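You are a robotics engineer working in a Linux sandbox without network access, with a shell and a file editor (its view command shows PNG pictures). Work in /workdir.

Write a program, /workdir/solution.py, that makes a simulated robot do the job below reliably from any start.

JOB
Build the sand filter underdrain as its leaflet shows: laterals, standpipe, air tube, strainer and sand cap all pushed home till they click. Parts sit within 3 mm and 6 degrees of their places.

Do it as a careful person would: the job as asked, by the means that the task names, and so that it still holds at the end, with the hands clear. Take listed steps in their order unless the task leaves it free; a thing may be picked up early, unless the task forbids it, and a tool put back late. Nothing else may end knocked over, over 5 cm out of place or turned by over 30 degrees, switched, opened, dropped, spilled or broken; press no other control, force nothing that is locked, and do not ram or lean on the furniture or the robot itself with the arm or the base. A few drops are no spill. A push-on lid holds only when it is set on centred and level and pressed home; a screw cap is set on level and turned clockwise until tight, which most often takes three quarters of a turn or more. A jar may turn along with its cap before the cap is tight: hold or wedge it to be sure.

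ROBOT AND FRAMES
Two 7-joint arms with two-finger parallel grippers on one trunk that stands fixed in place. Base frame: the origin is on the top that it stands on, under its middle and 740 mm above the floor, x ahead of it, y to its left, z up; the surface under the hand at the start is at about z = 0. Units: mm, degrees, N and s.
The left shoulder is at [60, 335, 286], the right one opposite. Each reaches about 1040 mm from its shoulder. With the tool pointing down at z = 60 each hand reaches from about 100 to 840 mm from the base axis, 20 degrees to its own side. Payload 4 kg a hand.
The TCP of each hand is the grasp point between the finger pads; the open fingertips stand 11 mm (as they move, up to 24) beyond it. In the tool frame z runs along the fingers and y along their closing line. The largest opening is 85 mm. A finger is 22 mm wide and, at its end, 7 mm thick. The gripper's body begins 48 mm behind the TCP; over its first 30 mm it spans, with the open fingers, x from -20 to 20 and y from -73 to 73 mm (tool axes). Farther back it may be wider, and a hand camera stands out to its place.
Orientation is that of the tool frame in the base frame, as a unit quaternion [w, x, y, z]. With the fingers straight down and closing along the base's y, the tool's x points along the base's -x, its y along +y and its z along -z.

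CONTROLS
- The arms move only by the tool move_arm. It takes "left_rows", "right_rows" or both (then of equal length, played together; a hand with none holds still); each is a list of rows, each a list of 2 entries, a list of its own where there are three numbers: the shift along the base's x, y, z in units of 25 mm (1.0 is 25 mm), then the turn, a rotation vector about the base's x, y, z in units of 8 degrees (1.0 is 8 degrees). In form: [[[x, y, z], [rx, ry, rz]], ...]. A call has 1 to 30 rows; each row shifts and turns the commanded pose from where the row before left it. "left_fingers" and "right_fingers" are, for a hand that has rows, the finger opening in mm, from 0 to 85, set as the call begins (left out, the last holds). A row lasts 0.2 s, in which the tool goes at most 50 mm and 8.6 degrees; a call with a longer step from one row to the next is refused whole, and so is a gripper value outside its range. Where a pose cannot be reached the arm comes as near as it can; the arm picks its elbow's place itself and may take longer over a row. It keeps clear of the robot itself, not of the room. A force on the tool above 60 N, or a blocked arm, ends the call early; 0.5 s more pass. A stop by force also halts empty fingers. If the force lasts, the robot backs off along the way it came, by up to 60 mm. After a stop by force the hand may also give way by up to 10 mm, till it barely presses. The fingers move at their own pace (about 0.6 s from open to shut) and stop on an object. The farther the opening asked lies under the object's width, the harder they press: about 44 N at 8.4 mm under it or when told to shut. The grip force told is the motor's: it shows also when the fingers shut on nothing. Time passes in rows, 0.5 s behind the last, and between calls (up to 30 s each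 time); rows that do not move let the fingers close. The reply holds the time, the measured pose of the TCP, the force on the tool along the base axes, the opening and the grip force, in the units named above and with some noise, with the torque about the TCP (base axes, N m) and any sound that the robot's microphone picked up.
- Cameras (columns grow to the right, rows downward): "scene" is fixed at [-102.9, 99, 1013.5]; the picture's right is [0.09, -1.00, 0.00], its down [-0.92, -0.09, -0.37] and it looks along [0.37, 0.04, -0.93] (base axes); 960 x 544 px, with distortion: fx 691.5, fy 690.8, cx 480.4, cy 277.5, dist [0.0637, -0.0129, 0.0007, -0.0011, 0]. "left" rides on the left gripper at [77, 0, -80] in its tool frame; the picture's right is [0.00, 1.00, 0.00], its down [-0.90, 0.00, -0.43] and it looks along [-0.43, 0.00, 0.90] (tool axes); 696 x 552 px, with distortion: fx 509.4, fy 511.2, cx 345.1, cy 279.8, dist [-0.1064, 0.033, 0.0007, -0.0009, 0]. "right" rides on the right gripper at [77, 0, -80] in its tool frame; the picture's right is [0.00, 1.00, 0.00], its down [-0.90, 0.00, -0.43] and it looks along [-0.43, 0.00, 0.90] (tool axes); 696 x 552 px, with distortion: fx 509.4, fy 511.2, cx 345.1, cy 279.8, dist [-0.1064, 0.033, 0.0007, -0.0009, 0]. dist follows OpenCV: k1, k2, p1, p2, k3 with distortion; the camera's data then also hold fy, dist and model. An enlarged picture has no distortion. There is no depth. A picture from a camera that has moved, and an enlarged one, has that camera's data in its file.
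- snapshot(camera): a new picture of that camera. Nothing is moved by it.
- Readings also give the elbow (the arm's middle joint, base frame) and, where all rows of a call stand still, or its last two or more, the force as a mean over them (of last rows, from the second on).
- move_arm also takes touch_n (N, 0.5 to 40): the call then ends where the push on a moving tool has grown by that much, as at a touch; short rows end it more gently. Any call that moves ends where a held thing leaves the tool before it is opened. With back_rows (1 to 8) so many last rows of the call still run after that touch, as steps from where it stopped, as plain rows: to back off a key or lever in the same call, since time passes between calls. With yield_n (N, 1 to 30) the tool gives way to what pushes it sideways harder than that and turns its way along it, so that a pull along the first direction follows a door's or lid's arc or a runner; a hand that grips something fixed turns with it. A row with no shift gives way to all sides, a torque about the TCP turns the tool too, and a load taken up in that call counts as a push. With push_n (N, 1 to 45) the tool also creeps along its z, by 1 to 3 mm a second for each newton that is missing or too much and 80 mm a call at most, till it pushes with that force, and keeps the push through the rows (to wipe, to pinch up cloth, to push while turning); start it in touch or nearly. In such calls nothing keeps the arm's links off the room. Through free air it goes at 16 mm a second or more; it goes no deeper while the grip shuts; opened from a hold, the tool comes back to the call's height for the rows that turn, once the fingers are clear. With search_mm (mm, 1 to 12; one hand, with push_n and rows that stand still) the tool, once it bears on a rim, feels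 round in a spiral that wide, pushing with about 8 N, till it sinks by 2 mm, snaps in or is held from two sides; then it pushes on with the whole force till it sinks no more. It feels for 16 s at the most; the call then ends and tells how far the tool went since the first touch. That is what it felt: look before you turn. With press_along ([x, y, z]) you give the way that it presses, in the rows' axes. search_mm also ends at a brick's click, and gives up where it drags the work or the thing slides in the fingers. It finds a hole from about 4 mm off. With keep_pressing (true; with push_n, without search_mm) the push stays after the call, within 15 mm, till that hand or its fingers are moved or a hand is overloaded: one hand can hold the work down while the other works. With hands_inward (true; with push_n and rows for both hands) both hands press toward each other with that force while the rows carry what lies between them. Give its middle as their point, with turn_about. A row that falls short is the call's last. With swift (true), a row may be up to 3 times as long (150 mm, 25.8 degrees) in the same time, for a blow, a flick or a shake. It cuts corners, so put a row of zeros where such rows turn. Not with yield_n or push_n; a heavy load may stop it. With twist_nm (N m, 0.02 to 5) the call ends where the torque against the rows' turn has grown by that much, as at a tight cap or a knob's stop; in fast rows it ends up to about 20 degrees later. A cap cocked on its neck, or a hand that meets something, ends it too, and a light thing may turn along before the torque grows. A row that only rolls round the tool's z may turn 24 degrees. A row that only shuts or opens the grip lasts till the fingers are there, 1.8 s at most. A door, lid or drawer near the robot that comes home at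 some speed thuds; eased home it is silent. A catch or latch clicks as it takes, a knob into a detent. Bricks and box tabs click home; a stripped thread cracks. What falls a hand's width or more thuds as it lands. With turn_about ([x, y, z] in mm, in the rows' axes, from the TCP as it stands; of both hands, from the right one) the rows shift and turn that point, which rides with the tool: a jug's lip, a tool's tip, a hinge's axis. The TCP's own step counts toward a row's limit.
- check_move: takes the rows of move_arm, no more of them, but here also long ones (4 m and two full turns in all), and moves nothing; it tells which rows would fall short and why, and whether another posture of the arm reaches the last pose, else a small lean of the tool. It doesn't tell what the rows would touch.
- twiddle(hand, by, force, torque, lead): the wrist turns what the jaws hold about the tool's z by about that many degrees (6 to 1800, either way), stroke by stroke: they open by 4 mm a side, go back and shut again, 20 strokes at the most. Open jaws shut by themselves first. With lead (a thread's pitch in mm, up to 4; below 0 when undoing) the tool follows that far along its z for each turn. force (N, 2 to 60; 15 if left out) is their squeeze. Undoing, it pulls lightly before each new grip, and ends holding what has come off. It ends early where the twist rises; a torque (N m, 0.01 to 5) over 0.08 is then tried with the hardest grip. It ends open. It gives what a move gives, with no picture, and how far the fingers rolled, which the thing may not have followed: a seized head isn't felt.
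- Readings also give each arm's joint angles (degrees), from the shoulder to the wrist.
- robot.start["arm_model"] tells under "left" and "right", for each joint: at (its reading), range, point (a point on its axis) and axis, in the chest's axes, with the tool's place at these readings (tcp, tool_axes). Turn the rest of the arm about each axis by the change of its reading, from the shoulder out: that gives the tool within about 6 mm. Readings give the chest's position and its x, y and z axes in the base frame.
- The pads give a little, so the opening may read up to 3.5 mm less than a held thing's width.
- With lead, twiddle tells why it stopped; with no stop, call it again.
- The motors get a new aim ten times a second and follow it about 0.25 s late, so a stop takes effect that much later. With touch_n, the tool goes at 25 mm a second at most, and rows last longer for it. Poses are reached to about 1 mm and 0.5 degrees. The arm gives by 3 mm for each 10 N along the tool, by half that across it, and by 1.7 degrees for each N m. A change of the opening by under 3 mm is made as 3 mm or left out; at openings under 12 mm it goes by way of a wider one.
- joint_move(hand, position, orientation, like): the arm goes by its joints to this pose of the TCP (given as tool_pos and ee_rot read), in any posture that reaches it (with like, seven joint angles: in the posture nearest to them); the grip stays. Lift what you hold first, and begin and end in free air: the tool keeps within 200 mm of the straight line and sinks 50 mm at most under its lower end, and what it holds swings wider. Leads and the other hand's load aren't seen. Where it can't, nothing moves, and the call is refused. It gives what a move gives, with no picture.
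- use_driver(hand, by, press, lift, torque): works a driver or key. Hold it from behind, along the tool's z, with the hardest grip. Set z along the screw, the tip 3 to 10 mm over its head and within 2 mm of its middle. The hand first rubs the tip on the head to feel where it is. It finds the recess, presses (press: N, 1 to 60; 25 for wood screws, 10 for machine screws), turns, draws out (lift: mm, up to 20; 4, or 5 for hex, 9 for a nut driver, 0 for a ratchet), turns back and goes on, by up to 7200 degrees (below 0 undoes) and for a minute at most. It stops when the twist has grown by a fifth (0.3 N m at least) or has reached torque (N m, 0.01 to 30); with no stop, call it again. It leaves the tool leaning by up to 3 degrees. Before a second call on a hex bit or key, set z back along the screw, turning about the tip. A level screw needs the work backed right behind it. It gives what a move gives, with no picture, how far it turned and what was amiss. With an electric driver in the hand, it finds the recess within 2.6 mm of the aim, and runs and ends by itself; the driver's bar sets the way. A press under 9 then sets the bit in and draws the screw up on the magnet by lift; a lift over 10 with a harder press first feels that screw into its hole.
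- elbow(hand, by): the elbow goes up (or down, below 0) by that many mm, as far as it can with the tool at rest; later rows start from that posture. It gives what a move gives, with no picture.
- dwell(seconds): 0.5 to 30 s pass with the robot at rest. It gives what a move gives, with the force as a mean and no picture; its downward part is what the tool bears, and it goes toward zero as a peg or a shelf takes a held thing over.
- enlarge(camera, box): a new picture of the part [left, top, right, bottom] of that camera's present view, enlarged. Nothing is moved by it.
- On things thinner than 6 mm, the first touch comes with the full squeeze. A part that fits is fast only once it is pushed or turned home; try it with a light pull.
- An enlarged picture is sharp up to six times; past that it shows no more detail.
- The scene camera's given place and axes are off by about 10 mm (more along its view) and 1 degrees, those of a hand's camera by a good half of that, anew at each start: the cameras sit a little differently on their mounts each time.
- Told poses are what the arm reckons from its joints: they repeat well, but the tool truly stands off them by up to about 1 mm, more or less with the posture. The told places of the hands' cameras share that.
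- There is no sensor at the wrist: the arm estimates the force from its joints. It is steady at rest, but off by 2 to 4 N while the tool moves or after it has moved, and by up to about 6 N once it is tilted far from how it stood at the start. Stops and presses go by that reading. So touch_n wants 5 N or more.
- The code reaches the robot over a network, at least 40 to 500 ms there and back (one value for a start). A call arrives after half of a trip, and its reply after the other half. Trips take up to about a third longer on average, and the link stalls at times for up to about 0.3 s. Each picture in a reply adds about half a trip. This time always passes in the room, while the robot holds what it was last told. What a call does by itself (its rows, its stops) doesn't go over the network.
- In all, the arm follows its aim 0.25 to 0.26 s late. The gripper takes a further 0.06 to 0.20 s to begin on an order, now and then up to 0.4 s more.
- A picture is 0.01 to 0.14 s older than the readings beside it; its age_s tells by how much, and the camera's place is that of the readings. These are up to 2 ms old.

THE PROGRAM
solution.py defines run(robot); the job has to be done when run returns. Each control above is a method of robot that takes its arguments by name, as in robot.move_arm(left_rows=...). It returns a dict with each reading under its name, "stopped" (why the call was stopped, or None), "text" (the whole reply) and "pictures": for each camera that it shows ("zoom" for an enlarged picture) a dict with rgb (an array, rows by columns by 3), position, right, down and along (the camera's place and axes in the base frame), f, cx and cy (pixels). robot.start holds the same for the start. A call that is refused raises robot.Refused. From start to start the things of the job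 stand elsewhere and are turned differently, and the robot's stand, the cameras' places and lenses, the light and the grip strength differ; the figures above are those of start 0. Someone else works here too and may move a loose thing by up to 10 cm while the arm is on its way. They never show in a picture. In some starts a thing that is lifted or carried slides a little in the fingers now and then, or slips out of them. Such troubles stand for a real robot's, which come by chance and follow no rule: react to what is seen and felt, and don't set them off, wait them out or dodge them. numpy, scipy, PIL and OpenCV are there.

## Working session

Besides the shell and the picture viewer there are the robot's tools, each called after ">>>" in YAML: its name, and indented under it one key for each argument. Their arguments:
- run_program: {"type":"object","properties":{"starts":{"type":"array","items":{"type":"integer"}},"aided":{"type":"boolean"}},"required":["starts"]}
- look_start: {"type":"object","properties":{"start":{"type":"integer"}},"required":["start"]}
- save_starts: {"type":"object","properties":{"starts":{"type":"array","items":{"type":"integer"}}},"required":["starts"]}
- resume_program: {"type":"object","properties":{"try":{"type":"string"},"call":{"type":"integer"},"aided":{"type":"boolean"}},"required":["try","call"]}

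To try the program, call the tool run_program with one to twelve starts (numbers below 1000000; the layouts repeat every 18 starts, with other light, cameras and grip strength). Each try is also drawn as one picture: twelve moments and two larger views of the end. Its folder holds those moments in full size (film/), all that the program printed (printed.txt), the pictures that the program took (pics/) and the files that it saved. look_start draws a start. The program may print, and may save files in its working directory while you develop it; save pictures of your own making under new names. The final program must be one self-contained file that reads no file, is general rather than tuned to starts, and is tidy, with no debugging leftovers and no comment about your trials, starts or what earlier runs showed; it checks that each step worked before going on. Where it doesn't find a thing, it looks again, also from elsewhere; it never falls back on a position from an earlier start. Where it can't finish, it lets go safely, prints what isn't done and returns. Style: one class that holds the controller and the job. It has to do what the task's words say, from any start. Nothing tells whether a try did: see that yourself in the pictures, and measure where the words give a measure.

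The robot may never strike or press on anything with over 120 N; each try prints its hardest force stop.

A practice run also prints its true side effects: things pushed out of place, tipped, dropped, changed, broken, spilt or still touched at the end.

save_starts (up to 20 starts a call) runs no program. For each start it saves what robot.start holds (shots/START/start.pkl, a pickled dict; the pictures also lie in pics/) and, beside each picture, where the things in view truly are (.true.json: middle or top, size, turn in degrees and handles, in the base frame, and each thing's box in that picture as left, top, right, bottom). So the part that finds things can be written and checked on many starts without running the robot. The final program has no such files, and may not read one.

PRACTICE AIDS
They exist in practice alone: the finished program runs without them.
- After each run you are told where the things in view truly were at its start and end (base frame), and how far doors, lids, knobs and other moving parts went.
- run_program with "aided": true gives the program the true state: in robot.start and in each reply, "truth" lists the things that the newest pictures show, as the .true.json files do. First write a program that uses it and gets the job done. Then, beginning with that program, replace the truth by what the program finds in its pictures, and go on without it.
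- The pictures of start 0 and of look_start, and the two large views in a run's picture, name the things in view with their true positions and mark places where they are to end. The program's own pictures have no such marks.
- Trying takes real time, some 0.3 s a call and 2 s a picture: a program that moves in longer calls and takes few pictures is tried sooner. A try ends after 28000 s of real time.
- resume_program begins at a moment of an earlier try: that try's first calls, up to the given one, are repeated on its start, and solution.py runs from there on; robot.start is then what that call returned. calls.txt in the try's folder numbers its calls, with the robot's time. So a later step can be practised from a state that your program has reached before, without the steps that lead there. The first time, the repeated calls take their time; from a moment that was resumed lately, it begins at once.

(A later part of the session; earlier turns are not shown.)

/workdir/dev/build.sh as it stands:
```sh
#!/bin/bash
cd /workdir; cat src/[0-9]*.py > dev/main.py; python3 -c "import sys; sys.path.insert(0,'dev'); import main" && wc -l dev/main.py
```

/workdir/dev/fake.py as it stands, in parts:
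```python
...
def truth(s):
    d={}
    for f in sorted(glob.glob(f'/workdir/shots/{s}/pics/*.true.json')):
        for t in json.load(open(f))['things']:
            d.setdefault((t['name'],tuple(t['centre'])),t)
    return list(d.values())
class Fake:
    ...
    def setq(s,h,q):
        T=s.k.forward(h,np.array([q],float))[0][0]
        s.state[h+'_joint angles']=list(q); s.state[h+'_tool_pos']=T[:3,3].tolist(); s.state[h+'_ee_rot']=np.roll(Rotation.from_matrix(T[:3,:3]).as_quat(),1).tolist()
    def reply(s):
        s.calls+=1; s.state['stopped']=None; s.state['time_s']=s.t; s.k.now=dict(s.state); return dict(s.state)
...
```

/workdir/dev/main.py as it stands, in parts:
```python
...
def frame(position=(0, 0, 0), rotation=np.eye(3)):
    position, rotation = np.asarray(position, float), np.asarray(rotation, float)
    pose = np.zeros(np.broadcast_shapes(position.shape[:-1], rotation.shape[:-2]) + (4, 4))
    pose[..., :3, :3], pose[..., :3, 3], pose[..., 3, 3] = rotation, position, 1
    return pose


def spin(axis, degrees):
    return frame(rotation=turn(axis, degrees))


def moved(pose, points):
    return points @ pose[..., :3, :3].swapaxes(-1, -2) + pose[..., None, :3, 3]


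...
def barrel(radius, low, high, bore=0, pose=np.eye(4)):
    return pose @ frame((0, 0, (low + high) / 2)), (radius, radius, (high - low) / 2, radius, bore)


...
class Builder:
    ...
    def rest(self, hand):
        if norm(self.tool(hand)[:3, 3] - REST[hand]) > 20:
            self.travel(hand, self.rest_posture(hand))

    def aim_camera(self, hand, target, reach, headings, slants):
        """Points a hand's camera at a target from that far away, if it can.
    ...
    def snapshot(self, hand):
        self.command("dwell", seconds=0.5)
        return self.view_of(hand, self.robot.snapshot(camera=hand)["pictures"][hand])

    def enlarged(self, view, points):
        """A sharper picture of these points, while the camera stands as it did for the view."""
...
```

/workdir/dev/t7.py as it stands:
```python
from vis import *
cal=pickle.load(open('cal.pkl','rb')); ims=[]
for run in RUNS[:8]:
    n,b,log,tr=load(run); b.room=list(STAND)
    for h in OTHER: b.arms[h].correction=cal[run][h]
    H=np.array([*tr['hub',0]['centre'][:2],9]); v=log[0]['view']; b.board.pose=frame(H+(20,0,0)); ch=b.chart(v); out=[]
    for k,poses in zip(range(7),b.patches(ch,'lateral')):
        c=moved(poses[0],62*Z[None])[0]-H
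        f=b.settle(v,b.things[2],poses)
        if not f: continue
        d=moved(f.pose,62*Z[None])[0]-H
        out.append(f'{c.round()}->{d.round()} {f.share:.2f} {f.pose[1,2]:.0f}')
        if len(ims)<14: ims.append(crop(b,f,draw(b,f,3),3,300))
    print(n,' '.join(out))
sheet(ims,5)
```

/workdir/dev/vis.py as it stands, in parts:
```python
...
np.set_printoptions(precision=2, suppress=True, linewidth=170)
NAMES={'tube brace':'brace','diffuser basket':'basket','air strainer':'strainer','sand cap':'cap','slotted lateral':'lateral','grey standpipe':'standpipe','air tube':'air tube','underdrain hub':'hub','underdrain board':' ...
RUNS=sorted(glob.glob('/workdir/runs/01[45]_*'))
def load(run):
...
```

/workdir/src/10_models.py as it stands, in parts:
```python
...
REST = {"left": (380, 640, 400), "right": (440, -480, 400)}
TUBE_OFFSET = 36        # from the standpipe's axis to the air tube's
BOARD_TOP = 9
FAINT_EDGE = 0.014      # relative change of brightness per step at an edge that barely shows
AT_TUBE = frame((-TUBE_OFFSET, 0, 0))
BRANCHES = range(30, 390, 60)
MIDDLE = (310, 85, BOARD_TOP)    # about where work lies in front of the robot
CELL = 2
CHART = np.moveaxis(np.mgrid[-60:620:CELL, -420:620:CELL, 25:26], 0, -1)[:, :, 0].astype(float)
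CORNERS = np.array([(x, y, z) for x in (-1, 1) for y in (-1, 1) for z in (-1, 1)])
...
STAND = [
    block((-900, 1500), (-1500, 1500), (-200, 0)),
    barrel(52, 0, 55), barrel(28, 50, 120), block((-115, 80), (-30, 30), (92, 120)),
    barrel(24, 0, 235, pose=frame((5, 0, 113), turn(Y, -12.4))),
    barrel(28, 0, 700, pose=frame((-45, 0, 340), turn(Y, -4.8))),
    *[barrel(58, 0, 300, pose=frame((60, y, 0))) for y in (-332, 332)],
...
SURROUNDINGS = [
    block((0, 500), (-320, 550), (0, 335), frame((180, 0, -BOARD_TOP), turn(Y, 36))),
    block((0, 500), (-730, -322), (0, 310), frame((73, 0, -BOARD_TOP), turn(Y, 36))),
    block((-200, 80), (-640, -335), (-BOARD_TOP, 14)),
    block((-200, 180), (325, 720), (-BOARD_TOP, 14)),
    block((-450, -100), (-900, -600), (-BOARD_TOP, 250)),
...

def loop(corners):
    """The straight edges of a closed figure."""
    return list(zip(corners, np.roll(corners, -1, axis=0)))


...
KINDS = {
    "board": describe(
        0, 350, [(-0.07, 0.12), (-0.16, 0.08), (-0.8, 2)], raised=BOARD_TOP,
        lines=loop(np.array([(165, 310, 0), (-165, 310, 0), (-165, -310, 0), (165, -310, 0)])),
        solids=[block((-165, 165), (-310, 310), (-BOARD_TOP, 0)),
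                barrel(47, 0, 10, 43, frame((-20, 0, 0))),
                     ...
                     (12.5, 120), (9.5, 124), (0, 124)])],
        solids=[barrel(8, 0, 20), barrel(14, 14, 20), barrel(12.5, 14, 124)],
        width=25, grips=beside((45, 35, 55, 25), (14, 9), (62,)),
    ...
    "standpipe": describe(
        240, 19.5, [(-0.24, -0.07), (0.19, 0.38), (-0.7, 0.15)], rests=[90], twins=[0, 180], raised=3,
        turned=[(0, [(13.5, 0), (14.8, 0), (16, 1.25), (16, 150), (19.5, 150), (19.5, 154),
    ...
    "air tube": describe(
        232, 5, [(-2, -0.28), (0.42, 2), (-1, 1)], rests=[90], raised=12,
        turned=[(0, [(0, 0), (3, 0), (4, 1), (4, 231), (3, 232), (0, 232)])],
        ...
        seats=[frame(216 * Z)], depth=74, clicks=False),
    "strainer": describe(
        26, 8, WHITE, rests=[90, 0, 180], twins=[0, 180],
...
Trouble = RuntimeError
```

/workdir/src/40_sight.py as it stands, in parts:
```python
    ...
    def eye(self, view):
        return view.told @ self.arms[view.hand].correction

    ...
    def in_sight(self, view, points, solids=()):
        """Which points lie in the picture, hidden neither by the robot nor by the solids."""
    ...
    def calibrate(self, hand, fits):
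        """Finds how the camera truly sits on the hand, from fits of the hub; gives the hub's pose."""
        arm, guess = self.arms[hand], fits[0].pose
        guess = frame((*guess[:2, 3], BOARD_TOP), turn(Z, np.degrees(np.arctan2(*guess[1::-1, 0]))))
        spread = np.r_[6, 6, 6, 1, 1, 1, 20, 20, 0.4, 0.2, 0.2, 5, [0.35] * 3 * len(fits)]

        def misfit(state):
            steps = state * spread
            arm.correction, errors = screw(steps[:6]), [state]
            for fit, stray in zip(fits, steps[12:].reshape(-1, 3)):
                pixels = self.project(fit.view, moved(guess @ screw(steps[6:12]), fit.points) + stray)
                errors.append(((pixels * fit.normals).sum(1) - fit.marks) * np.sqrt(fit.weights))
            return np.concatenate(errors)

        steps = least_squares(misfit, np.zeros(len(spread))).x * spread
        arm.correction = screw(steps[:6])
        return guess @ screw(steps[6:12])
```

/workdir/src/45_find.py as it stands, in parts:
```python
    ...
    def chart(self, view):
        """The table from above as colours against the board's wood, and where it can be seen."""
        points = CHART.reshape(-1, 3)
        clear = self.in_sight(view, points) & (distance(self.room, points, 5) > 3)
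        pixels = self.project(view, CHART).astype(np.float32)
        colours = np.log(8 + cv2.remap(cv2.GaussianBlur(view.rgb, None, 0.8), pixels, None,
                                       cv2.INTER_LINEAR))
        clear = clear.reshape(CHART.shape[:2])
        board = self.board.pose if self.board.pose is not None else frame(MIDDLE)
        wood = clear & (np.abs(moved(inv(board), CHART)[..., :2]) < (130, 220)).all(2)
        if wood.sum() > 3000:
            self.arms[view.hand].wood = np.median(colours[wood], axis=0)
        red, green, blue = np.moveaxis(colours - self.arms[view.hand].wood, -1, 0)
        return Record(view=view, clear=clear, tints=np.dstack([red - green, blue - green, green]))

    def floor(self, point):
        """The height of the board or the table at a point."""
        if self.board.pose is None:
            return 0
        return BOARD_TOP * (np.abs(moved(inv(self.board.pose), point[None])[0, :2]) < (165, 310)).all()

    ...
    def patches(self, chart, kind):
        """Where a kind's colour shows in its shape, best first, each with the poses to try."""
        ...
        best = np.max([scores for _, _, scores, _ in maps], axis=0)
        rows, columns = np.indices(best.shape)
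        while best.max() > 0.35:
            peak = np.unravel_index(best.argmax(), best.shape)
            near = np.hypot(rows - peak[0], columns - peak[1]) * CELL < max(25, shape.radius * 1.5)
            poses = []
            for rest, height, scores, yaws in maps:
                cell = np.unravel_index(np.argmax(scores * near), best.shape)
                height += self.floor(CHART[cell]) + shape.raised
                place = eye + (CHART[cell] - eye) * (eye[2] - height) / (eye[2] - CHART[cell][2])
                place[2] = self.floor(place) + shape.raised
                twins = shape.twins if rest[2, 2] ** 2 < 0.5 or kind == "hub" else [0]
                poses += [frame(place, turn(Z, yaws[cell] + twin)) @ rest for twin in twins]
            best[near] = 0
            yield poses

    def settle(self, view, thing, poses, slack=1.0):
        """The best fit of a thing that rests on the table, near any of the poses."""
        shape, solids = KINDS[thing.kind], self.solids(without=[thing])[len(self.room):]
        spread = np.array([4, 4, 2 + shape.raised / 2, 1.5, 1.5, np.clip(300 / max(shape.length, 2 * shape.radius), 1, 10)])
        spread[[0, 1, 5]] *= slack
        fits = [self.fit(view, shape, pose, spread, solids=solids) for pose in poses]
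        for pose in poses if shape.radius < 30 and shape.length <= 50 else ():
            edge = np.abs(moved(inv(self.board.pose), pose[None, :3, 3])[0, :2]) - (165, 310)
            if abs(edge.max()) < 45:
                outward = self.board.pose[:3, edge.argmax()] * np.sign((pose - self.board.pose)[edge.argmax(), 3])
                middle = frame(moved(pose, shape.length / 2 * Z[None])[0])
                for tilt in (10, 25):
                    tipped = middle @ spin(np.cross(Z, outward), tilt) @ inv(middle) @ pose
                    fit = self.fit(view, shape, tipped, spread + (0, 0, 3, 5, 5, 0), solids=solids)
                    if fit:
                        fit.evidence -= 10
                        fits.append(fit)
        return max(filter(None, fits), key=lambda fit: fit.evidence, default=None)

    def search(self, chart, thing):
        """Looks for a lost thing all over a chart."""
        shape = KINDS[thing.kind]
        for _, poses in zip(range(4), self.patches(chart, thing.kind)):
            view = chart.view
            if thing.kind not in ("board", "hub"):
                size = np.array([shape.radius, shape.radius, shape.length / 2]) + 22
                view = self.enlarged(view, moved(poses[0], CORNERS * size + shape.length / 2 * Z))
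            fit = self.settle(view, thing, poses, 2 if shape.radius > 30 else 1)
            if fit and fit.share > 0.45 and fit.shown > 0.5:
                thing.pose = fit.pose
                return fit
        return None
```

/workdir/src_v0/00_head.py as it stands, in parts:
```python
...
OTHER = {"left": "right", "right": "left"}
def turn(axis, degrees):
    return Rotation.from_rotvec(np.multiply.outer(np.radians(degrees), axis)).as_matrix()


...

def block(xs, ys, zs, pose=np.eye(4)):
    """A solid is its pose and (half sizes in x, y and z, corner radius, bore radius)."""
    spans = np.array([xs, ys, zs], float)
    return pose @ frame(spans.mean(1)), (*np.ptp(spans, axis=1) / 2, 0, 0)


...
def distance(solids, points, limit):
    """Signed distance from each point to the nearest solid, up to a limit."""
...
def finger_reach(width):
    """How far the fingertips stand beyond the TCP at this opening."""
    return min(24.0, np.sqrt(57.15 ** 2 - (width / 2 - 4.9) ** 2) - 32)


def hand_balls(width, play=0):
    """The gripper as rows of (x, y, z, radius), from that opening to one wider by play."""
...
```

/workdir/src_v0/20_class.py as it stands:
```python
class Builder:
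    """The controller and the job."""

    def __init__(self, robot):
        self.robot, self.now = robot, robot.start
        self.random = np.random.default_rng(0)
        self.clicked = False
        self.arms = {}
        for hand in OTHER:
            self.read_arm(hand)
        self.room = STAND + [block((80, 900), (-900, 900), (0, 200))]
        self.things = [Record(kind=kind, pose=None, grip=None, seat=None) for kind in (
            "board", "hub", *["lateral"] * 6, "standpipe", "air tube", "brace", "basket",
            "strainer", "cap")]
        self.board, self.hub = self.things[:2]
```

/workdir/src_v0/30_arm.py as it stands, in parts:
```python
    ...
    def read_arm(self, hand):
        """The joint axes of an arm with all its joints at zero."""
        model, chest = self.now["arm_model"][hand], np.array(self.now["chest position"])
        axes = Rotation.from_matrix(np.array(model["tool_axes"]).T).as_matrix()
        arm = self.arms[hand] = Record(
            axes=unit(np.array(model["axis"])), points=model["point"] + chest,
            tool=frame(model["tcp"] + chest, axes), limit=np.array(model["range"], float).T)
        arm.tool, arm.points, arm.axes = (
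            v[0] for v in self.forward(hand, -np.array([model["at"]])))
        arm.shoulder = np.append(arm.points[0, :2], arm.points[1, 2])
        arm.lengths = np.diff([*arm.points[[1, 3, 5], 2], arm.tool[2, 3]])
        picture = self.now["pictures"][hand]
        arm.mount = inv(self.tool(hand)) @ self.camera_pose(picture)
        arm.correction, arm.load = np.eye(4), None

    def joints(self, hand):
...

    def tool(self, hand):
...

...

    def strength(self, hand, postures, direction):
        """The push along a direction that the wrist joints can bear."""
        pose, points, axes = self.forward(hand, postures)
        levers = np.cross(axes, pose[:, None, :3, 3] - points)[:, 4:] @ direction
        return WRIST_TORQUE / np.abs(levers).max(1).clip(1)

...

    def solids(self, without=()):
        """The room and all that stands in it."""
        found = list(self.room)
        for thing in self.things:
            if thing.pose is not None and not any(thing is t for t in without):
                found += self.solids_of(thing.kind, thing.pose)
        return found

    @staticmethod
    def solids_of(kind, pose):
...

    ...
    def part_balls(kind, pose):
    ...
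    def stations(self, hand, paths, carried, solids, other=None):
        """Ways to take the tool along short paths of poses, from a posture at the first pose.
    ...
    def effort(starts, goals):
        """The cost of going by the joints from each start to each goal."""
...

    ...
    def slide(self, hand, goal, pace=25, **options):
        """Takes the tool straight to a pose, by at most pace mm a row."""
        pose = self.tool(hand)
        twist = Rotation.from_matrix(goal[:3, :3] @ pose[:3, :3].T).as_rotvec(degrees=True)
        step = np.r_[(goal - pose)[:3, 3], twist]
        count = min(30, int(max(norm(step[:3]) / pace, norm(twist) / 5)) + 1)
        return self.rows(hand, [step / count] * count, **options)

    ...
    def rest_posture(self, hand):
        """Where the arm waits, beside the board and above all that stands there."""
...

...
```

View /workdir/pics/a.png

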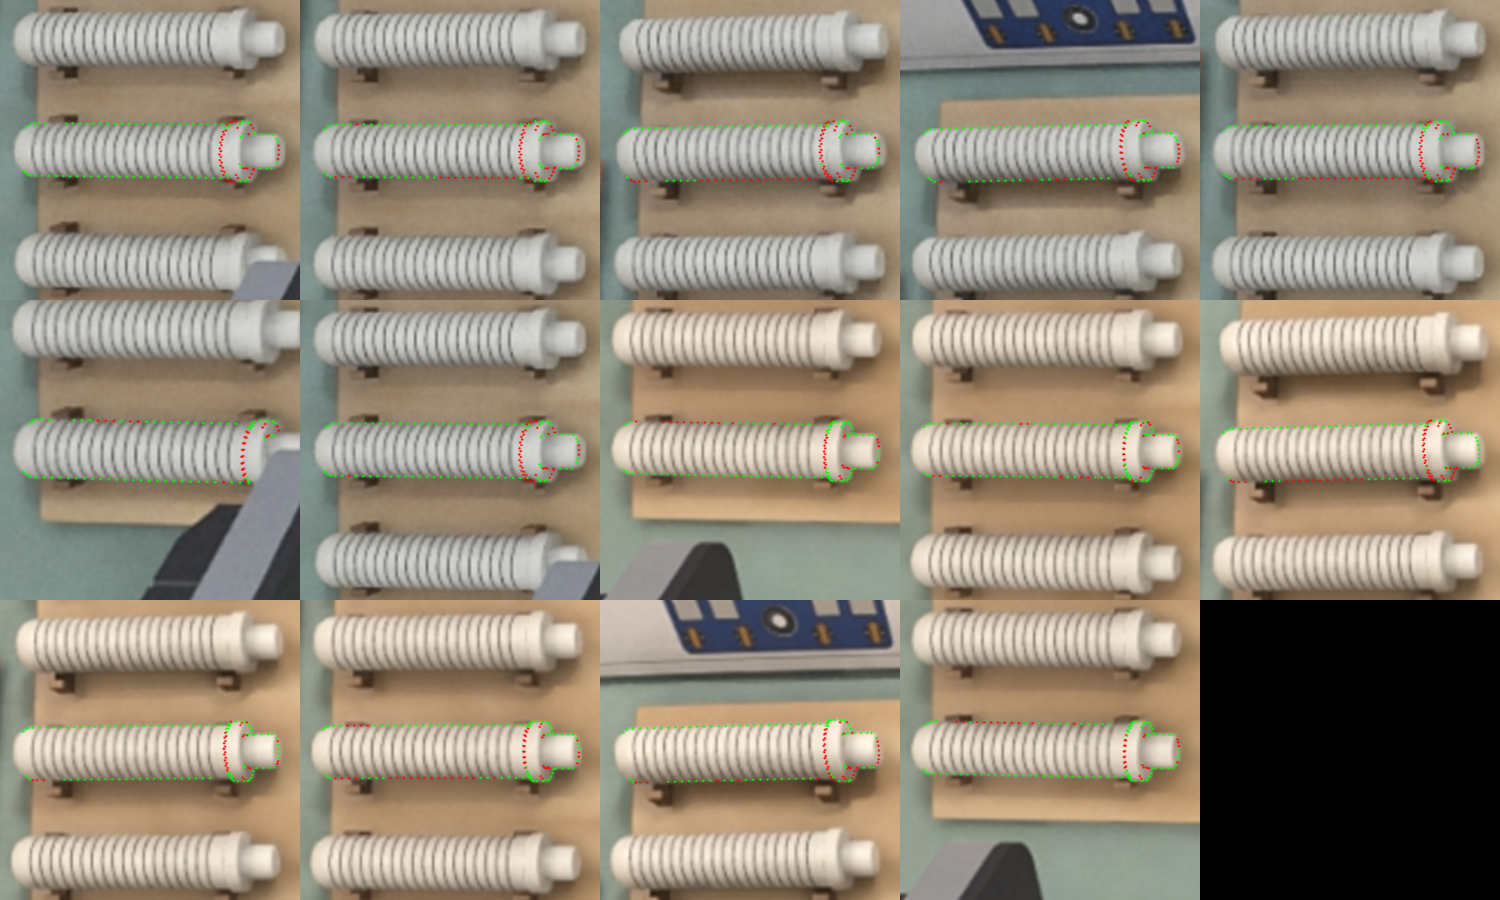

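```bash
cd /workdir; python3 - <<'E'
s=open('src/10_models.py').read()
s=s.replace("solids=[barrel(8, 0, 20), barrel(14, 14, 20), barrel(12.5, 14, 124)],","solids=[barrel(8, 0, 124), barrel(14, 14, 20), barrel(12.5, 14, 121)],")
open('src/10_models.py','w').write(s)
E
bash dev/build.sh; cd dev; python3 t7.py
```

```text
920 dev/main.py
4 [-56. 245.  18.]->[-56. 247.  13.] 0.64 1 [ -2. 245.  18.]->[ -3. 244.  14.] 0.68 1 [102. 243.  18.]->[101. 244.  15.] 0.59 1 [155. 243.  18.]->[154. 245.  14.] 0.62 1 [ 50. 245.  18.]->[ 49. 246.  13.] 0.57 1 [-108.  251.   18.]->[-109.  247.   12.] 0.65 1 [-56. 243.  18.]->[-56. 244.  14.] 0.70 1
6 [-112.  243.   18.]->[-112.  243.   14.] 0.69 1 [-58. 243.  18.]->[-59. 244.  14.] 0.68 1 [ 97. 245.  18.]->[ 98. 245.  14.] 0.64 1 [ 46. 245.  18.]->[ 45. 245.  13.] 0.71 1 [ -6. 243.  18.]->[ -7. 245.  14.] 0.62 1 [151. 245.  18.]->[150. 245.  15.] 0.71 1 [-112.  241.   18.]->[-112.  243.   14.] 0.69 1
10 [-108.  245.   18.]->[-108.  247.   14.] 0.65 1 [ -2. 245.  18.]->[ -2. 247.  13.] 0.57 1 [-54. 245.  18.]->[-55. 247.  13.] 0.61 1 [ 50. 245.  18.]->[ 50. 247.  14.] 0.60 1 [103. 245.  18.]->[103. 245.  14.] 0.56 1 [153. 243.  18.]->[154. 243.  16.] 0.67 1 [-108.  243.   18.]->[-108.  247.   14.] 0.65 1
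14 [-56. 243.  18.]->[-56. 244.  14.] 0.64 1 [ -4. 243.  18.]->[ -4. 244.  14.] 0.65 1 [ 48. 243.  18.]->[ 48. 246.  13.] 0.59 1 [153. 243.  18.]->[153. 244.  15.] 0.66 1 [102. 243.  18.]->[101. 245.  14.] 0.57 1 [-56. 241.  18.]->[-56. 244.  15.] 0.64 1 [ -4. 241.  18.]->[ -4. 243.  15.] 0.65 1
36 [-108.  245.   18.]->[-108.  248.   13.] 0.62 1 [ -2. 245.  18.]->[ -3. 247.  13.] 0.57 1 [ 50. 245.  18.]->[ 50. 247.  13.] 0.63 1 [101. 245.  18.]->[102. 247.  13.] 0.60 1 [-56. 245.  18.]->[-55. 248.  12.] 0.62 1 [155. 243.  18.]->[154. 243.  15.] 0.65 1 [-108.  243.   18.]->[-108.  248.   13.] 0.62 1
37 [-112.  243.   18.]->[-112.  246.   13.] 0.65 1 [-58. 243.  18.]->[-59. 244.  14.] 0.67 1 [ 97. 243.  18.]->[ 97. 245.  15.] 0.71 1 [ -6. 243.  18.]->[ -7. 244.  15.] 0.61 1 [ 46. 245.  18.]->[ 45. 245.  15.] 0.62 1 [151. 245.  18.]->[150. 246.  15.] 0.66 1 [-112.  241.   18.]->[-112.  243.   15.] 0.71 1
38 [ -6. 243.  18.]->[ -6. 245.  12.] 0.62 1 [-58. 243.  18.]->[-58. 245.  12.] 0.65 1 [ 48. 243.  18.]->[ 46. 243.  14.] 0.71 1 [100. 243.  18.]->[ 99. 243.  15.] 0.66 1 [151. 243.  18.]->[151. 243.  15.] 0.73 1 [-58. 241.  18.]->[-58. 245.  13.] 0.65 1 [ -6. 241.  18.]->[ -6. 243.  15.] 0.68 1
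39 [-112.  245.   18.]->[-112.  246.   12.] 0.64 1 [-58. 243.  18.]->[-59. 246.  12.] 0.65 1 [ 48. 243.  18.]->[ 46. 246.  12.] 0.58 1 [ -6. 245.  18.]->[ -6. 246.  12.] 0.55 1 [ 99. 243.  18.]->[ 98. 245.  14.] 0.61 1 [149. 245.  18.]->[151. 245.  14.] 0.67 1 [-112.  243.   18.]->[-111.  245.   12.] 0.66 1
```

```bash
cd /workdir; python3 - <<'E'
s=open('src/45_find.py').read()
a=s.index('    def settle(self'); 
s=s[:a]+'''    def settle(self, view, thing, poses, slack=1.0):
        """The best fit of a thing near any of the poses, as they are or propped up on something."""
        shape, solids = KINDS[thing.kind], self.solids(without=[thing])[len(self.room):]
        yaw = np.clip(300 / max(shape.length, 2 * shape.radius), 1, 10)
        spread = np.array([4 * slack, 4 * slack, 0.5, 0.5, 0.5, yaw * slack])
        fits = [self.fit(view, shape, pose, spread, solids=solids) for pose in poses]
        flat = max(filter(None, fits), key=lambda fit: fit.evidence, default=None)
        if not shape.width or flat and flat.share > 0.8:
            return flat
        for pose in poses:
            middle = frame(moved(pose, shape.length / 2 * Z[None])[0])
            local = (inv(self.board.pose) @ middle)[:2, 3]
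            side = np.argmax(np.abs(local) - BOARD_HALF)
            outward = self.board.pose[:3, side] * np.sign(local[side])
            at_edge = abs(abs(local[side]) - BOARD_HALF[side]) < 45 and shape.length <= 50
            for tilt in (0, 10, 25) if at_edge else (0,):
                tipped = middle @ spin(np.cross(Z, outward), tilt) @ inv(middle) @ pose
                fit = self.fit(view, shape, tipped, spread + (0, 0, 4, 5, 5, 0), solids=solids)
                if fit:
                    fit.evidence -= 0.15 * abs(fit.evidence) + 3
                    fits.append(fit)
        return max(filter(None, fits), key=lambda fit: fit.evidence, default=None)

    def close_up(self, view, kind, pose, margin):
        shape = KINDS[kind]
        size = np.array([shape.radius, shape.radius, shape.length / 2]) + margin
        return self.enlarged(view, moved(pose, CORNERS * size + shape.length / 2 * Z))

    def search(self, chart, thing):
        """Looks for a lost thing all over a chart."""
        shape = KINDS[thing.kind]
        for _, poses in zip(range(4), self.patches(chart, thing.kind)):
            view = self.close_up(chart.view, thing.kind, poses[0], 22) if shape.width else chart.view
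            fit = self.settle(view, thing, poses, 1 if shape.width else 2)
            if fit and fit.share > 0.55 and fit.shown > 0.5:
                thing.pose = fit.pose
                return

    def assembly(self, kinds=KINDS):
        """The hub with what has been fitted to it, as one shape."""
        fitted = [thing for thing in self.things if thing.seat is not None and thing.kind in kinds]
        return Record(members=[(KINDS[thing.kind], thing.seat) for thing in fitted], length=70,
                      radius=51, grooves=any(thing.kind == "lateral" for thing in fitted))

    def set_hub(self, pose):
        for thing in self.things:
            if thing.seat is not None:
                thing.pose = pose @ thing.seat

    def set_room(self):
        self.room = STAND + [(self.board.pose @ pose, size) for pose, size in SURROUNDINGS]

    def track(self, view):
        """Follows the known things in a picture, and forgets those that are no longer there."""
        for thing in self.things:
            if thing.pose is None or thing.seat is not None and thing is not self.hub:
                continue
            shape = self.assembly() if thing is self.hub else KINDS[thing.kind]
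            solids = self.solids(without=[thing])[len(self.room):]
            before, fit = thing.pose, self.fit(view, shape, thing.pose, (4, 4, 0.3, 0.3, 0.3, 2), solids=solids)
            if fit and fit.share < 0.6 and thing.seat is None and thing is not self.board:
                fit = self.settle(self.close_up(view, thing.kind, before, 15), thing, [before])
            if not fit or fit.shown < 0.3:
                continue
            if thing is self.hub:
                self.set_hub(upright(fit.pose) if fit.share > 0.4 else before)
            elif fit.share < 0.5:
                thing.pose = None if thing is not self.board else before
            elif norm((fit.pose - before)[:3, 3]) > 2:
                thing.pose = fit.pose
        self.set_room()

    def look_over(self, hand):
        """Brings the places of all things up to date, from further viewpoints if one is missing."""
        self.rest(OTHER[hand])
        for target, slant, reach in VIEWPOINTS:
            if not self.aim_camera(hand, np.array(target), reach, (0, 25, -25), SLANTS + slant):
                continue
            view = self.snapshot(hand)
            if self.hub.pose is None:
                self.find_board(view)
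            if self.hub.pose is not None:
                if self.arms[hand].wood is None:
                    return view
                self.track(view)
                chart = self.chart(view)
                for thing in self.things:
                    if thing.pose is None and thing.grip is None:
                        self.search(chart, thing)
                if all(thing.pose is not None or thing.grip is not None for thing in self.things):
                    return view
        if self.hub.pose is None:
            raise Trouble("the board with the hub is not to be seen")
'''
open('src/45_find.py','w').write(s)
E
grep -n "wood" src/*.py
```

```text
src/10_models.py:75:    colour: ranges of log red/green, log blue/green and log green, against the board's wood.
src/45_find.py:4:        """The table from above as colours against the board's wood, and where it can be seen."""
src/45_find.py:12:        wood = clear & (np.abs(moved(inv(board), CHART)[..., :2]) < (130, 220)).all(2)
src/45_find.py:13:        if wood.sum() > 3000:
src/45_find.py:14:            self.arms[view.hand].wood = np.median(colours[wood], axis=0)
src/45_find.py:15:        red, green, blue = np.moveaxis(colours - self.arms[view.hand].wood, -1, 0)
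src/45_find.py:161:                if self.arms[hand].wood is None:
```

```bash
cd /workdir; python3 - <<'E'
s=open('src/45_find.py').read()
a=s.index('    def search(self'); 
s=s[:a]+'''    def search(self, chart, thing):
        """Looks for a lost thing all over a chart."""
        shape = KINDS[thing.kind]
        for _, poses in zip(range(4), self.patches(chart, thing.kind)):
            view = self.close_up(chart.view, thing.kind, poses[0], 22) if shape.width else chart.view
            fit = self.settle(view, thing, poses, 1 if shape.width else 2)
            if fit and fit.share > 0.55 and fit.shown > 0.5:
                return self.put(thing, fit.pose)

    def put(self, thing, pose):
        """Notes a thing's pose, and that of all that goes with it."""
        thing.pose = pose
        if thing is self.board:
            self.room = STAND + [(pose @ local, size) for local, size in SURROUNDINGS]
        for fitted in self.fitted() if thing is self.hub else ():
            fitted.pose = pose @ fitted.seat

    def fitted(self, kinds=KINDS):
        return [thing for thing in self.things if thing.seat is not None and thing.kind in kinds]

    def assembly(self, kinds=KINDS):
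        """The hub with what has been fitted to it, as one shape."""
        members = [(KINDS[thing.kind], thing.seat) for thing in self.fitted(kinds)]
        return Record(members=members, length=70, radius=51,
                      grooves=max(member.grooves for member, _ in members))

    def track(self, view):
        """Follows the known things in a picture, and forgets those that are no longer there."""
        for thing in self.things:
            if thing.pose is None or thing.seat is not None and thing is not self.hub:
                continue
            shape = self.assembly() if thing is self.hub else KINDS[thing.kind]
            solids = self.solids(without=[thing])[len(self.room):]
            fit = self.fit(view, shape, thing.pose, (3, 3, 0.3, 0.2, 0.2, 1.5), solids=solids)
            if fit and fit.shown > 0.3 and fit.share < 0.6:
                if KINDS[thing.kind].width:
                    fit = self.settle(self.close_up(view, thing.kind, thing.pose, 15), thing, [thing.pose])
                else:
                    fit = self.fit(view, shape, thing.pose, (12, 12, 0.3, 0.2, 0.2, 4), solids=solids)
            if fit and fit.shown > 0.3:
                if fit.share < 0.45:
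                    thing.pose = None
                elif not KINDS[thing.kind].width:
                    self.put(thing, upright(fit.pose))
                elif norm((fit.pose - thing.pose)[:3, 3]) > 2.5:
                    self.put(thing, fit.pose)

    def overviews(self, hand):
        """Pictures of the table from one viewpoint after another."""
        self.rest(OTHER[hand])
        for target, slant, reach in VIEWPOINTS:
            if self.aim_camera(hand, np.array(target), reach, (0, 20, -20), SLANTS + slant):
                yield self.snapshot(hand)

    def look_over(self, hand):
        """Brings the places of all things up to date, looking on while one is missing."""
        for view in self.overviews(hand):
            self.track(view)
            chart = self.chart(view)
            for thing in self.things:
                if thing.pose is None and thing.grip is None:
                    self.search(chart, thing)
            if all(thing.pose is not None or thing.grip is not None for thing in self.things):
                break
        if self.hub.pose is None or self.board.pose is None:
            raise Trouble("the board with the hub is not to be seen")

    def get_bearings(self, hand):
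        """Finds the board and the hub, and calibrates a hand's camera by them."""
        for view in self.overviews(hand):
            for thing in (self.board, self.hub):
                chart = self.chart(view)
                if thing.pose is None:
                    self.search(chart, thing)
            if self.board.pose is not None and self.hub.pose is not None:
                break
        else:
            raise Trouble("the board with the hub is not to be seen")
        views, top = [view], self.hub.pose[:3, 3] + 45 * Z
        for heading, slant, offset in HUB_VIEWS:
            if self.aim_camera(hand, top + offset, 200, heading + np.array([0, 15, -15]), SLANTS + slant):
                views.append(self.snapshot(hand))
        for spread in ((7, 7, 10, 1, 1, 2), (1.5, 1.5, 1.5, 0.5, 0.5, 0.5)):
            fits = [self.fit(view, KINDS["hub"], self.hub.pose, spread) for view in views]
            fits = [fit for fit in fits if fit and fit.share > 0.45]
            if len(fits) < 2:
                raise Trouble(f"the {hand} camera cannot be calibrated")
            self.put(self.hub, self.calibrate(hand, fits))
'''
s=s.replace("(165, 310)","BOARD_HALF")
s=s.replace("clear = self.in_sight(view, points) & (distance(self.room, points, 5) > 3)","room = STAND if self.board.pose is None else self.room\n        clear = self.in_sight(view, points) & (distance(room, points, 5) > 3)")
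s=s.replace('''        if wood.sum() > 3000:
            self.arms[view.hand].wood = np.median(colours[wood], axis=0)
''','''        if wood.sum() > 3000 or self.arms[view.hand].wood is None:
            self.arms[view.hand].wood = np.median(colours[wood if wood.any() else clear], axis=0)
''')
s=s.replace('''                height += self.floor(CHART[cell]) + shape.raised
                place = eye + (CHART[cell] - eye) * (eye[2] - height) / (eye[2] - CHART[cell][2])
                place[2] = self.floor(place) + shape.raised
''','''                height += self.floor(CHART[cell]) + shape.raised
                place = eye + (CHART[cell] - eye) * (eye[2] - height) / (eye[2] - CHART[cell][2])
                place[2] = self.floor(place) + shape.raised
                if shape.raised and shape.width:
                    axis = self.part_balls(kind, frame(place, turn(Z, yaws[cell])) @ rest)[:, :3] - 3 * Z
                    cradled = distance(self.solids_of("board", self.board.pose)[2:], axis, 9).min() < 5
                    place[2] -= 0 if cradled else shape.raised
''')
s=s.replace("solids = self.solids(without=[thing])[len(self.room):]","solids = self.neighbours(thing)").replace("KINDS[thing.kind], self.solids(without=[thing])[len(self.room):]","KINDS[thing.kind], self.neighbours(thing)")
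open('src/45_find.py','w').write(s)

s=open('src/30_arm.py').read()
s=s.replace('''        """The room and all that stands in it."""
        found = list(self.room)
        for thing in self.things:
            if thing.pose is not None and not any(thing is t for t in without):
                found += self.solids_of(thing.kind, thing.pose)
        return found
''','''        """The room and all that stands in it."""
        return self.room + self.neighbours(without)

    def neighbours(self, thing):
        return [solid for other in self.things if other is not thing and other.pose is not None
                for solid in self.solids_of(other.kind, other.pose)]
''').replace("def solids(self, without=()):","def solids(self, without=None):")
s=s.replace("arm.correction, arm.load = np.eye(4), None","arm.correction, arm.load, arm.wood = np.eye(4), None, None")
s=s.replace('''        pose = self.tool(hand)
        twist = Rotation.from_matrix(goal[:3, :3] @ pose[:3, :3].T).as_rotvec(degrees=True)
        step = np.r_[(goal - pose)[:3, 3], twist]
        count = min(30, int(max(norm(step[:3]) / pace, norm(twist) / 5)) + 1)
''','''        step = between(self.tool(hand), goal)
        count = min(30, int(max(norm(step[:3]) / pace, norm(step[3:]) / 5)) + 1)
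''')
open('src/30_arm.py','w').write(s)

s=open('src/40_sight.py').read()
s=s.replace('''        arm, guess = self.arms[hand], fits[0].pose
        guess = frame((*guess[:2, 3], BOARD_TOP), turn(Z, np.degrees(np.arctan2(*guess[1::-1, 0]))))
''','''        arm, guess = self.arms[hand], upright(fits[0].pose)
''')
open('src/40_sight.py','w').write(s)

s=open('src/00_head.py').read()
s=s.replace('''def block(xs''','''def between(start, goal):
    """The shift and the rotation vector from one pose to another."""
    twist = Rotation.from_matrix(goal[:3, :3] @ start[:3, :3].T)
    return np.r_[(goal - start)[:3, 3], twist.as_rotvec(degrees=True)]


def block(xs''')
open('src/00_head.py','w').write(s)

s=open('src/10_models.py').read()
s=s.replace("BOARD_TOP = 9\n","BOARD_TOP = 9\nBOARD_HALF = np.array([165, 310])\n")
s=s.replace("CELL = 2\n",'''SLANTS = np.array([(a, b) for a in (0, -10, 10, -20, 20) for b in (0, -10, 10, -20, 20)])
VIEWPOINTS = [((270, 85, 0), (0, 0), 560), ((230, 260, 0), (0, 0), 520), ((230, -120, 0), (0, 0), 520),
              ((400, 85, 0), (0, 10), 480), ((120, 85, 0), (0, 20), 480), ((250, 480, 0), (0, 0), 520),
              ((250, -330, 0), (0, 0), 520)]
HUB_VIEWS = [(70, (-20, 0), (40, -30, 0)), (0, (0, 30), (0, 40, 0)), (-70, (20, 0), (-20, -40, 0))]
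CELL = 2
''')
s=s.replace('''def loop(corners):''','''def upright(pose):
    """The nearest pose that stands level at the height of the board."""
    return frame((*pose[:2, 3], BOARD_TOP), turn(Z, np.degrees(np.arctan2(*pose[1::-1, 0]))))


def loop(corners):''')
s=s.replace("rests=[90], twins=[0, 180], raised=3,","rests=[90], twins=[0, 180], raised=2.5,").replace("rests=[90], raised=12,","rests=[90], raised=13,")
open('src/10_models.py','w').write(s)
s=open('src/20_class.py').read()
s=s.replace("        self.board, self.hub = self.things[:2]\n","        self.board, self.hub = self.things[:2]\n        self.hub.seat = np.eye(4)\n        self.hand = \"right\"\n")
open('src/20_class.py','w').write(s)
E
cat > src/50_plan.py <<'E'

    # ------------------------------------------------------------------ choosing grips

    @staticmethod
    def same_poses(kind, pose):
        """The poses of a part that cannot be told from this one."""
        if kind == "brace":
            return pose[None]
        ends = [pose] + [pose @ frame(KINDS[kind].length * Z, turn(X, 180))] * (kind == "air tube")
        return np.concatenate([end @ spin(Z, np.degrees(np.arctan2(-end[2, 1], -end[2, 0]))
                                          + np.arange(0, 360, 15)) for end in ends])

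    def reaches(self, hand, thing, poses, grips, path):
        """All ways to have a hand at one of the poses with one of the grips, with their costs.

        path gives, for the tool's poses there and the part's, the poses to be passed.
        """
        shape = KINDS[thing.kind]
        pose, grip = (v.ravel() for v in np.indices((len(poses), len(grips))))
        tools = poses[pose] @ grips[grip]
        keep = (np.abs(tools[:, 2, 1]) < 0.75) & (tools[:, 2, 2] < 0.1)
        pose, grip, tools = pose[keep], grip[keep], tools[keep]
        index, track, cost = self.stations(
            hand, np.stack(path(tools, poses[pose]), 1), hand_balls(shape.width, FINGER_PLAY),
            self.solids(thing), self.rest_posture(OTHER[hand]))
        cost += 60 * np.abs(tools[index, 2, 1])
        return Record(pose=poses[pose[index]], grip=grip[index], track=track, cost=cost)

    def takings(self, hand, thing, grips):
        def path(tools, _):
            return [tools @ frame(-70 * Z), tools @ frame(-30 * Z), tools, frame(50 * Z) @ tools]

        return self.reaches(hand, thing, self.same_poses(thing.kind, thing.pose), grips, path)

    def givings(self, hand, thing, grips, goals, fitting):
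        shape = KINDS[thing.kind]

        def path(tools, poses):
            hover = frame((shape.depth + HOVER) * poses[:, :3, 2] if fitting else HOVER * Z) @ tools
            return [frame(40 * Z) @ hover, hover, tools, tools @ frame(-40 * Z)]

        ways = self.reaches(hand, thing, goals, grips, path)
        if fitting and shape.clicks and len(ways.cost):
            strength = self.strength(hand, ways.track[:, 2], ways.pose[:, :3, 2])
            ways.cost += 6 * (HARDEST_PUSH - strength).clip(0)
        return ways

    def best_taking(self, thing, goals, fitting):
        """The hand, grip and way for picking a thing up so that it can be taken to a goal."""
        shape, options = KINDS[thing.kind], []
        penalties, tips = zip(*shape.grips, *(() if fitting else shape.turning_grips))
        grips = np.array(tips) @ frame(-finger_reach(shape.width) * Z)
        for hand in OTHER:
            take = self.takings(hand, thing, grips)
            if not len(take.cost):
                continue
            used = np.unique(take.grip)
            give = self.givings(hand, thing, grips[used], goals, fitting)
            if not len(give.cost):
                continue
            onward = self.effort(take.track[:, -1], give.track[:, 0]) + give.cost
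            onward[take.grip[:, None] != used[give.grip]] = np.inf
            cost = (take.cost + np.take(penalties, take.grip) + onward.min(1)
                    + 0.5 * self.effort(self.joints(hand), take.track[:, 0])[0])
            best = np.argmin(cost)
            options.append(Record(hand=hand, thing=thing, cost=cost[best], pose=take.pose[best],
                                  grip=grips[take.grip[best]], posture=take.track[best, 0]))
        return min((o for o in options if o.cost < np.inf), key=lambda o: o.cost, default=None)

    def holding_posture(self, hand, other):
        """A posture over the hub, from which a hand can press on its ring beside the other arm."""
        rotations = np.array([turn(Z, yaw) @ turn(Y, 180 + lean)
                              for yaw in range(0, 360, 20) for lean in (0, 15, -15, 28, -28)])
        corner = -11 * np.sign(rotations[:, 2, 0].round(3))[:, None] * X
        tools = (frame(self.hub.pose[:3, 3] + KINDS["hub"].length * Z, rotations)
                 @ frame(-corner * 0 - finger_reach(RIM_WIDTH) * Z))
        tools[:, 2, 3] += 11 * np.abs(rotations[:, 2, 0])
        paths = np.stack([frame(45 * Z) @ tools, frame(4 * Z) @ tools], 1)
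        index, track, cost = self.stations(hand, paths, hand_balls(RIM_WIDTH), self.solids(), other)
        if not len(index):
            return None
        cost += self.effort(self.joints(hand), track[:, 0])[0] + 80 * np.abs(rotations[index, 2, 0])
        return Record(posture=track[np.argmin(cost), 0], tool=tools[index[np.argmin(cost)]])
E
python3 - <<'E'
s=open('/workdir/src/10_models.py').read()
s=s.replace("TUBE_OFFSET = 36 ","FINGER_PLAY = 14        # how much wider than a part the fingers open\nHOVER = 8               # gap before a seat at which a part is lined up\nHARDEST_PUSH = 52\nRIM_WIDTH = 28          # opening at which the fingertips stand on the hub's ring\nTUBE_OFFSET = 36 ")
open('/workdir/src/10_models.py','w').write(s)
s=open('/workdir/src/30_arm.py').read()
s=s.replace("levers = np.cross(axes, pose[:, None, :3, 3] - points)[:, 4:] @ direction","levers = (np.cross(axes, pose[:, None, :3, 3] - points)[:, 4:] * directions[:, None]).sum(2)").replace("def strength(self, hand, postures, direction):","def strength(self, hand, postures, directions):").replace("The push along a direction that","The pushes along these directions that")
open('/workdir/src/30_arm.py','w').write(s)
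E
bash dev/build.sh; cat > dev/world.py <<'E'
from fake import *
import time
NAMES={'tube brace':'brace','diffuser basket':'basket','air strainer':'strainer','sand cap':'cap'}
FOUND=pickle.load(open('/workdir/dev/found.pkl','rb'))
def world(n):
    r=Fake(n); b=Builder(r); tr=truth(n)
    H=np.array([*[t for t in tr if 'hub' in t['name']][0]['centre'][:2],9.])
    b.put(b.board,frame(H+(20,0,0))); b.put(b.hub,frame(H))
    for i in range(6): b.things[2+i].pose=frame(H+(-108+52*i,180,18),turn(X,-90))
    b.things[8].pose=frame(H+(-120,-282,22),turn(Y,90)); b.things[9].pose=frame(H+(169,-292,18),turn(X,-90))
    for th in b.things[10:]:
        t=[t for t in tr if NAMES.get(t['name'])==th.kind]
        t=t[0] if t else dict(centre=H+((-120,-150,6) if th.kind=='brace' else (0,-200,25)),yaw=30,tilt=0)
        L=KINDS[th.kind].length
        th.pose=frame(t['centre'],turn(Z,t['yaw']+(-90 if t['tilt']==90 else 180))@turn(Y,t['tilt'] if t['tilt']==90 else 0))@frame((11.5*(th.kind=='brace'),0,-L/2))
        if 0<t['tilt']<90: th.pose[2,3]=9
    for h in OTHER: r.setq(h,b.rest_posture(h))
    b.now=r.reply()
    return r,b
E
cat > dev/p1.py <<'E'
from world import *
for n in (0,1,2,4):
    r,b=world(n); lat=b.things[2:8]; sh=KINDS['lateral']
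    for t in b.things[10:]: t.pose=None
    pen,tips=zip(*sh.grips); grips=np.array(tips)@frame(-finger_reach(25)*Z)
    print('layout',n,b.hub.pose[:2,3])
    for h in OTHER:
        t0=time.time()
        for i,t in enumerate(lat):
            w=b.takings(h,t,grips); print(' ',h,'take',i,[int(w.cost[w.grip==g].min()) if (w.grip==g).any() else '-' for g in range(len(grips))])
        keep=lat[2].pose; lat[2].pose=None
        for a,seat in zip(BRANCHES,sh.seats):
            w=b.givings(h,lat[2],grips,b.same_poses('lateral',b.hub.pose@seat),True)
            hp=b.holding_posture(OTHER[h],w.track[np.argmin(w.cost),2]) if len(w.cost) else None
            print(' ',h,'give',a,[int(w.cost[w.grip==g].min()) if (w.grip==g).any() else '-' for g in range(len(grips))],'hold',hp and hp.tool[:3,2].round(1))
        lat[2].pose=keep
        print(time.time()-t0)
E
cd dev; python3 p1.py | tr -d "',"
```

```text
1111 dev/main.py
layout 0 [320. 110.]
  left take 0 [42 38 - - - 37 - 57]
  left take 1 [37 33 44 41 - 36 - 44]
  left take 2 [32 28 34 31 - 34 37 33]
  left take 3 [29 25 26 23 - 31 25 22]
  left take 4 [26 21 21 18 - 30 20 17]
  left take 5 [19 16 16 14 - 24 16 14]
  left give 30 [21 20 39 39 - - 29 28] hold [ 0. -0. -1.]
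  left give 90 [41 40 41 40 43 41 33 32] hold [-0.1  0.2 -1. ]
  left give 150 [- - - - - - - -] hold None
  left give 210 [33 31 27 26 60 55 40 37] hold [-0.  0. -1.]
  left give 270 [26 26 62 63 36 35 78 77] hold [-0. -0. -1.]
  left give 330 [121 204 67 67 - - 92 93] hold [-0. -0. -1.]
1.5020570755004883
  right take 0 [- - - - - - - -]
  right take 1 [- - - - - - - -]
  right take 2 [- - - - - - - -]
  right take 3 [- - - - - - - -]
  right take 4 [- - - - - - - -]
  right take 5 [- - - - - - - -]
  right give 30 [- - - - - - 154 154] hold [ 0.1  0.2 -1. ]
  right give 90 [- - - - - - 165 168] hold [-0.3  0.  -1. ]
  right give 150 [61 60 120 122 62 60 125 124] hold [-0.  0. -1.]
  right give 210 [- - 98 96 - - 29 28] hold [-0.4 -0.2 -0.9]
  right give 270 [44 42 31 30 53 50 28 27] hold [-0.2 -0.4 -0.9]
  right give 330 [13 12 26 25 - - 33 36] hold [-0. -0. -1.]
1.286377191543579
layout 1 [320.  60.]
  left take 0 [- - - - - 47 - -]
  left take 1 [48 44 - - - 43 - 49]
  left take 2 [37 33 42 38 - 37 47 39]
  left take 3 [32 27 29 26 - 33 28 25]
  left take 4 [27 22 22 18 - 31 21 18]
  left take 5 [20 16 17 14 - 24 16 14]
  left give 30 [18 18 23 22 - - 26 29] hold [ 0. -0. -1.]
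  left give 90 [44 42 42 42 48 46 32 32] hold [-0.1  0.2 -1. ]
  left give 150 [- - - - - - - -] hold None
  left give 210 [27 26 25 26 42 41 68 71] hold [-0.  0. -1.]
  left give 270 [35 35 53 54 99 99 88 88] hold [-0. -0. -1.]
  left give 330 [- - 99 100 - - 92 92] hold [ 0.4 -0.3 -0.9]
1.429419994354248
  right take 0 [- - - - - - - -]
  right take 1 [- - - - - - - -]
  right take 2 [- - - - - - - -]
  right take 3 [- - - - - - - -]
  right take 4 [- - - - - - - -]
  right take 5 [- - - - - - - -]
  right give 30 [- - - 260 - - 100 101] hold [ 0.4  0.3 -0.9]
  right give 90 [- - 145 152 - - 86 87] hold None
  right give 150 [56 57 72 71 43 43 34 32] hold [-0.4 -0.2 -0.9]
  right give 210 [- - - - - - 36 35] hold [-0.4 -0.2 -0.9]
  right give 270 [45 43 35 32 54 51 29 29] hold [-0.2 -0.4 -0.9]
  right give 330 [18 17 31 33 - - 39 39] hold [ 0.  0. -1.]
1.2235031127929688
layout 2 [270.  60.]
  left take 0 [- - - - - - - -]
  left take 1 [- - - - - 50 - -]
  left take 2 [48 43 - - - 43 - 48]
  left take 3 [37 32 41 38 - 37 46 39]
  left take 4 [31 27 29 25 - 33 28 24]
  left take 5 [24 20 20 17 - 28 19 17]
  left give 30 [18 18 23 21 - - 18 18] hold [ 0.4 -0.2 -0.9]
  left give 90 [54 51 48 46 66 61 49 45] hold [-0.1  0.2 -1. ]
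  left give 150 [- - - - - - - -] hold None
  left give 210 [- - 44 40 - - 63 65] hold [-0.  0. -1.]
  left give 270 [34 34 55 56 85 85 80 81] hold [-0. -0. -1.]
  left give 330 [69 69 71 71 - - 72 72] hold [-0. -0. -1.]
1.309025764465332
  right take 0 [- - - - - - - -]
  right take 1 [- - - - - - - -]
  right take 2 [- - - - - - - -]
  right take 3 [- - - - - - - -]
  right take 4 [- - - - - - - -]
  right take 5 [- - - - - - - -]
  right give 30 [- - 115 115 - - 81 81] hold [ 0.4  0.3 -0.9]
  right give 90 [- - - - - - 90 90] hold None
  right give 150 [54 55 72 71 34 34 56 55] hold [-0.  0. -1.]
  right give 210 [- - - - - - - -] hold None
  right give 270 [51 49 46 44 66 62 37 36] hold [-0.2 -0.4 -0.9]
  right give 330 [18 17 16 16 - - 40 40] hold [-0.  0. -1.]
1.021411657333374
layout 4 [270. 110.]
  left take 0 [54 51 - - - 41 - -]
  left take 1 [45 40 - - - 40 - 57]
  left take 2 [37 32 43 40 - 36 - 43]
  left take 3 [32 28 34 30 - 33 36 33]
  left take 4 [29 25 26 22 - 31 25 22]
  left take 5 [23 19 19 16 - 27 18 16]
  left give 30 [24 23 40 40 - - 18 18] hold [ 0.4 -0.2 -0.9]
  left give 90 [52 49 48 46 54 51 55 54] hold [-0.  0. -1.]
  left give 150 [- - 163 109 - - - -] hold [-0. -0. -1.]
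  left give 210 [- - 138 129 - - 42 43] hold [-0.2 -0.1 -1. ]
  left give 270 [36 37 49 49 34 33 88 88] hold [-0. -0. -1.]
  left give 330 [57 57 71 71 - - 74 74] hold [-0. -0. -1.]
1.5921766757965088
  right take 0 [- - - - - - - -]
  right take 1 [- - - - - - - -]
  right take 2 [- - - - - - - -]
  right take 3 [- - - - - - - -]
  right take 4 [- - - - - - - -]
  right take 5 [- - - - - - - -]
  right give 30 [- - - 191 - - 103 104] hold [ 0.2  0.4 -0.9]
  right give 90 [- - - - - - 142 143] hold None
  right give 150 [55 54 70 70 58 56 149 149] hold [-0.  0. -1.]
  right give 210 [- - - - - - 123 116] hold [-0.  0. -1.]
  right give 270 [49 47 45 43 64 60 33 32] hold [-0.4 -0.3 -0.9]
  right give 330 [17 15 26 28 - - 22 20] hold [ 0.  0. -1.]
1.1460771560668945
```

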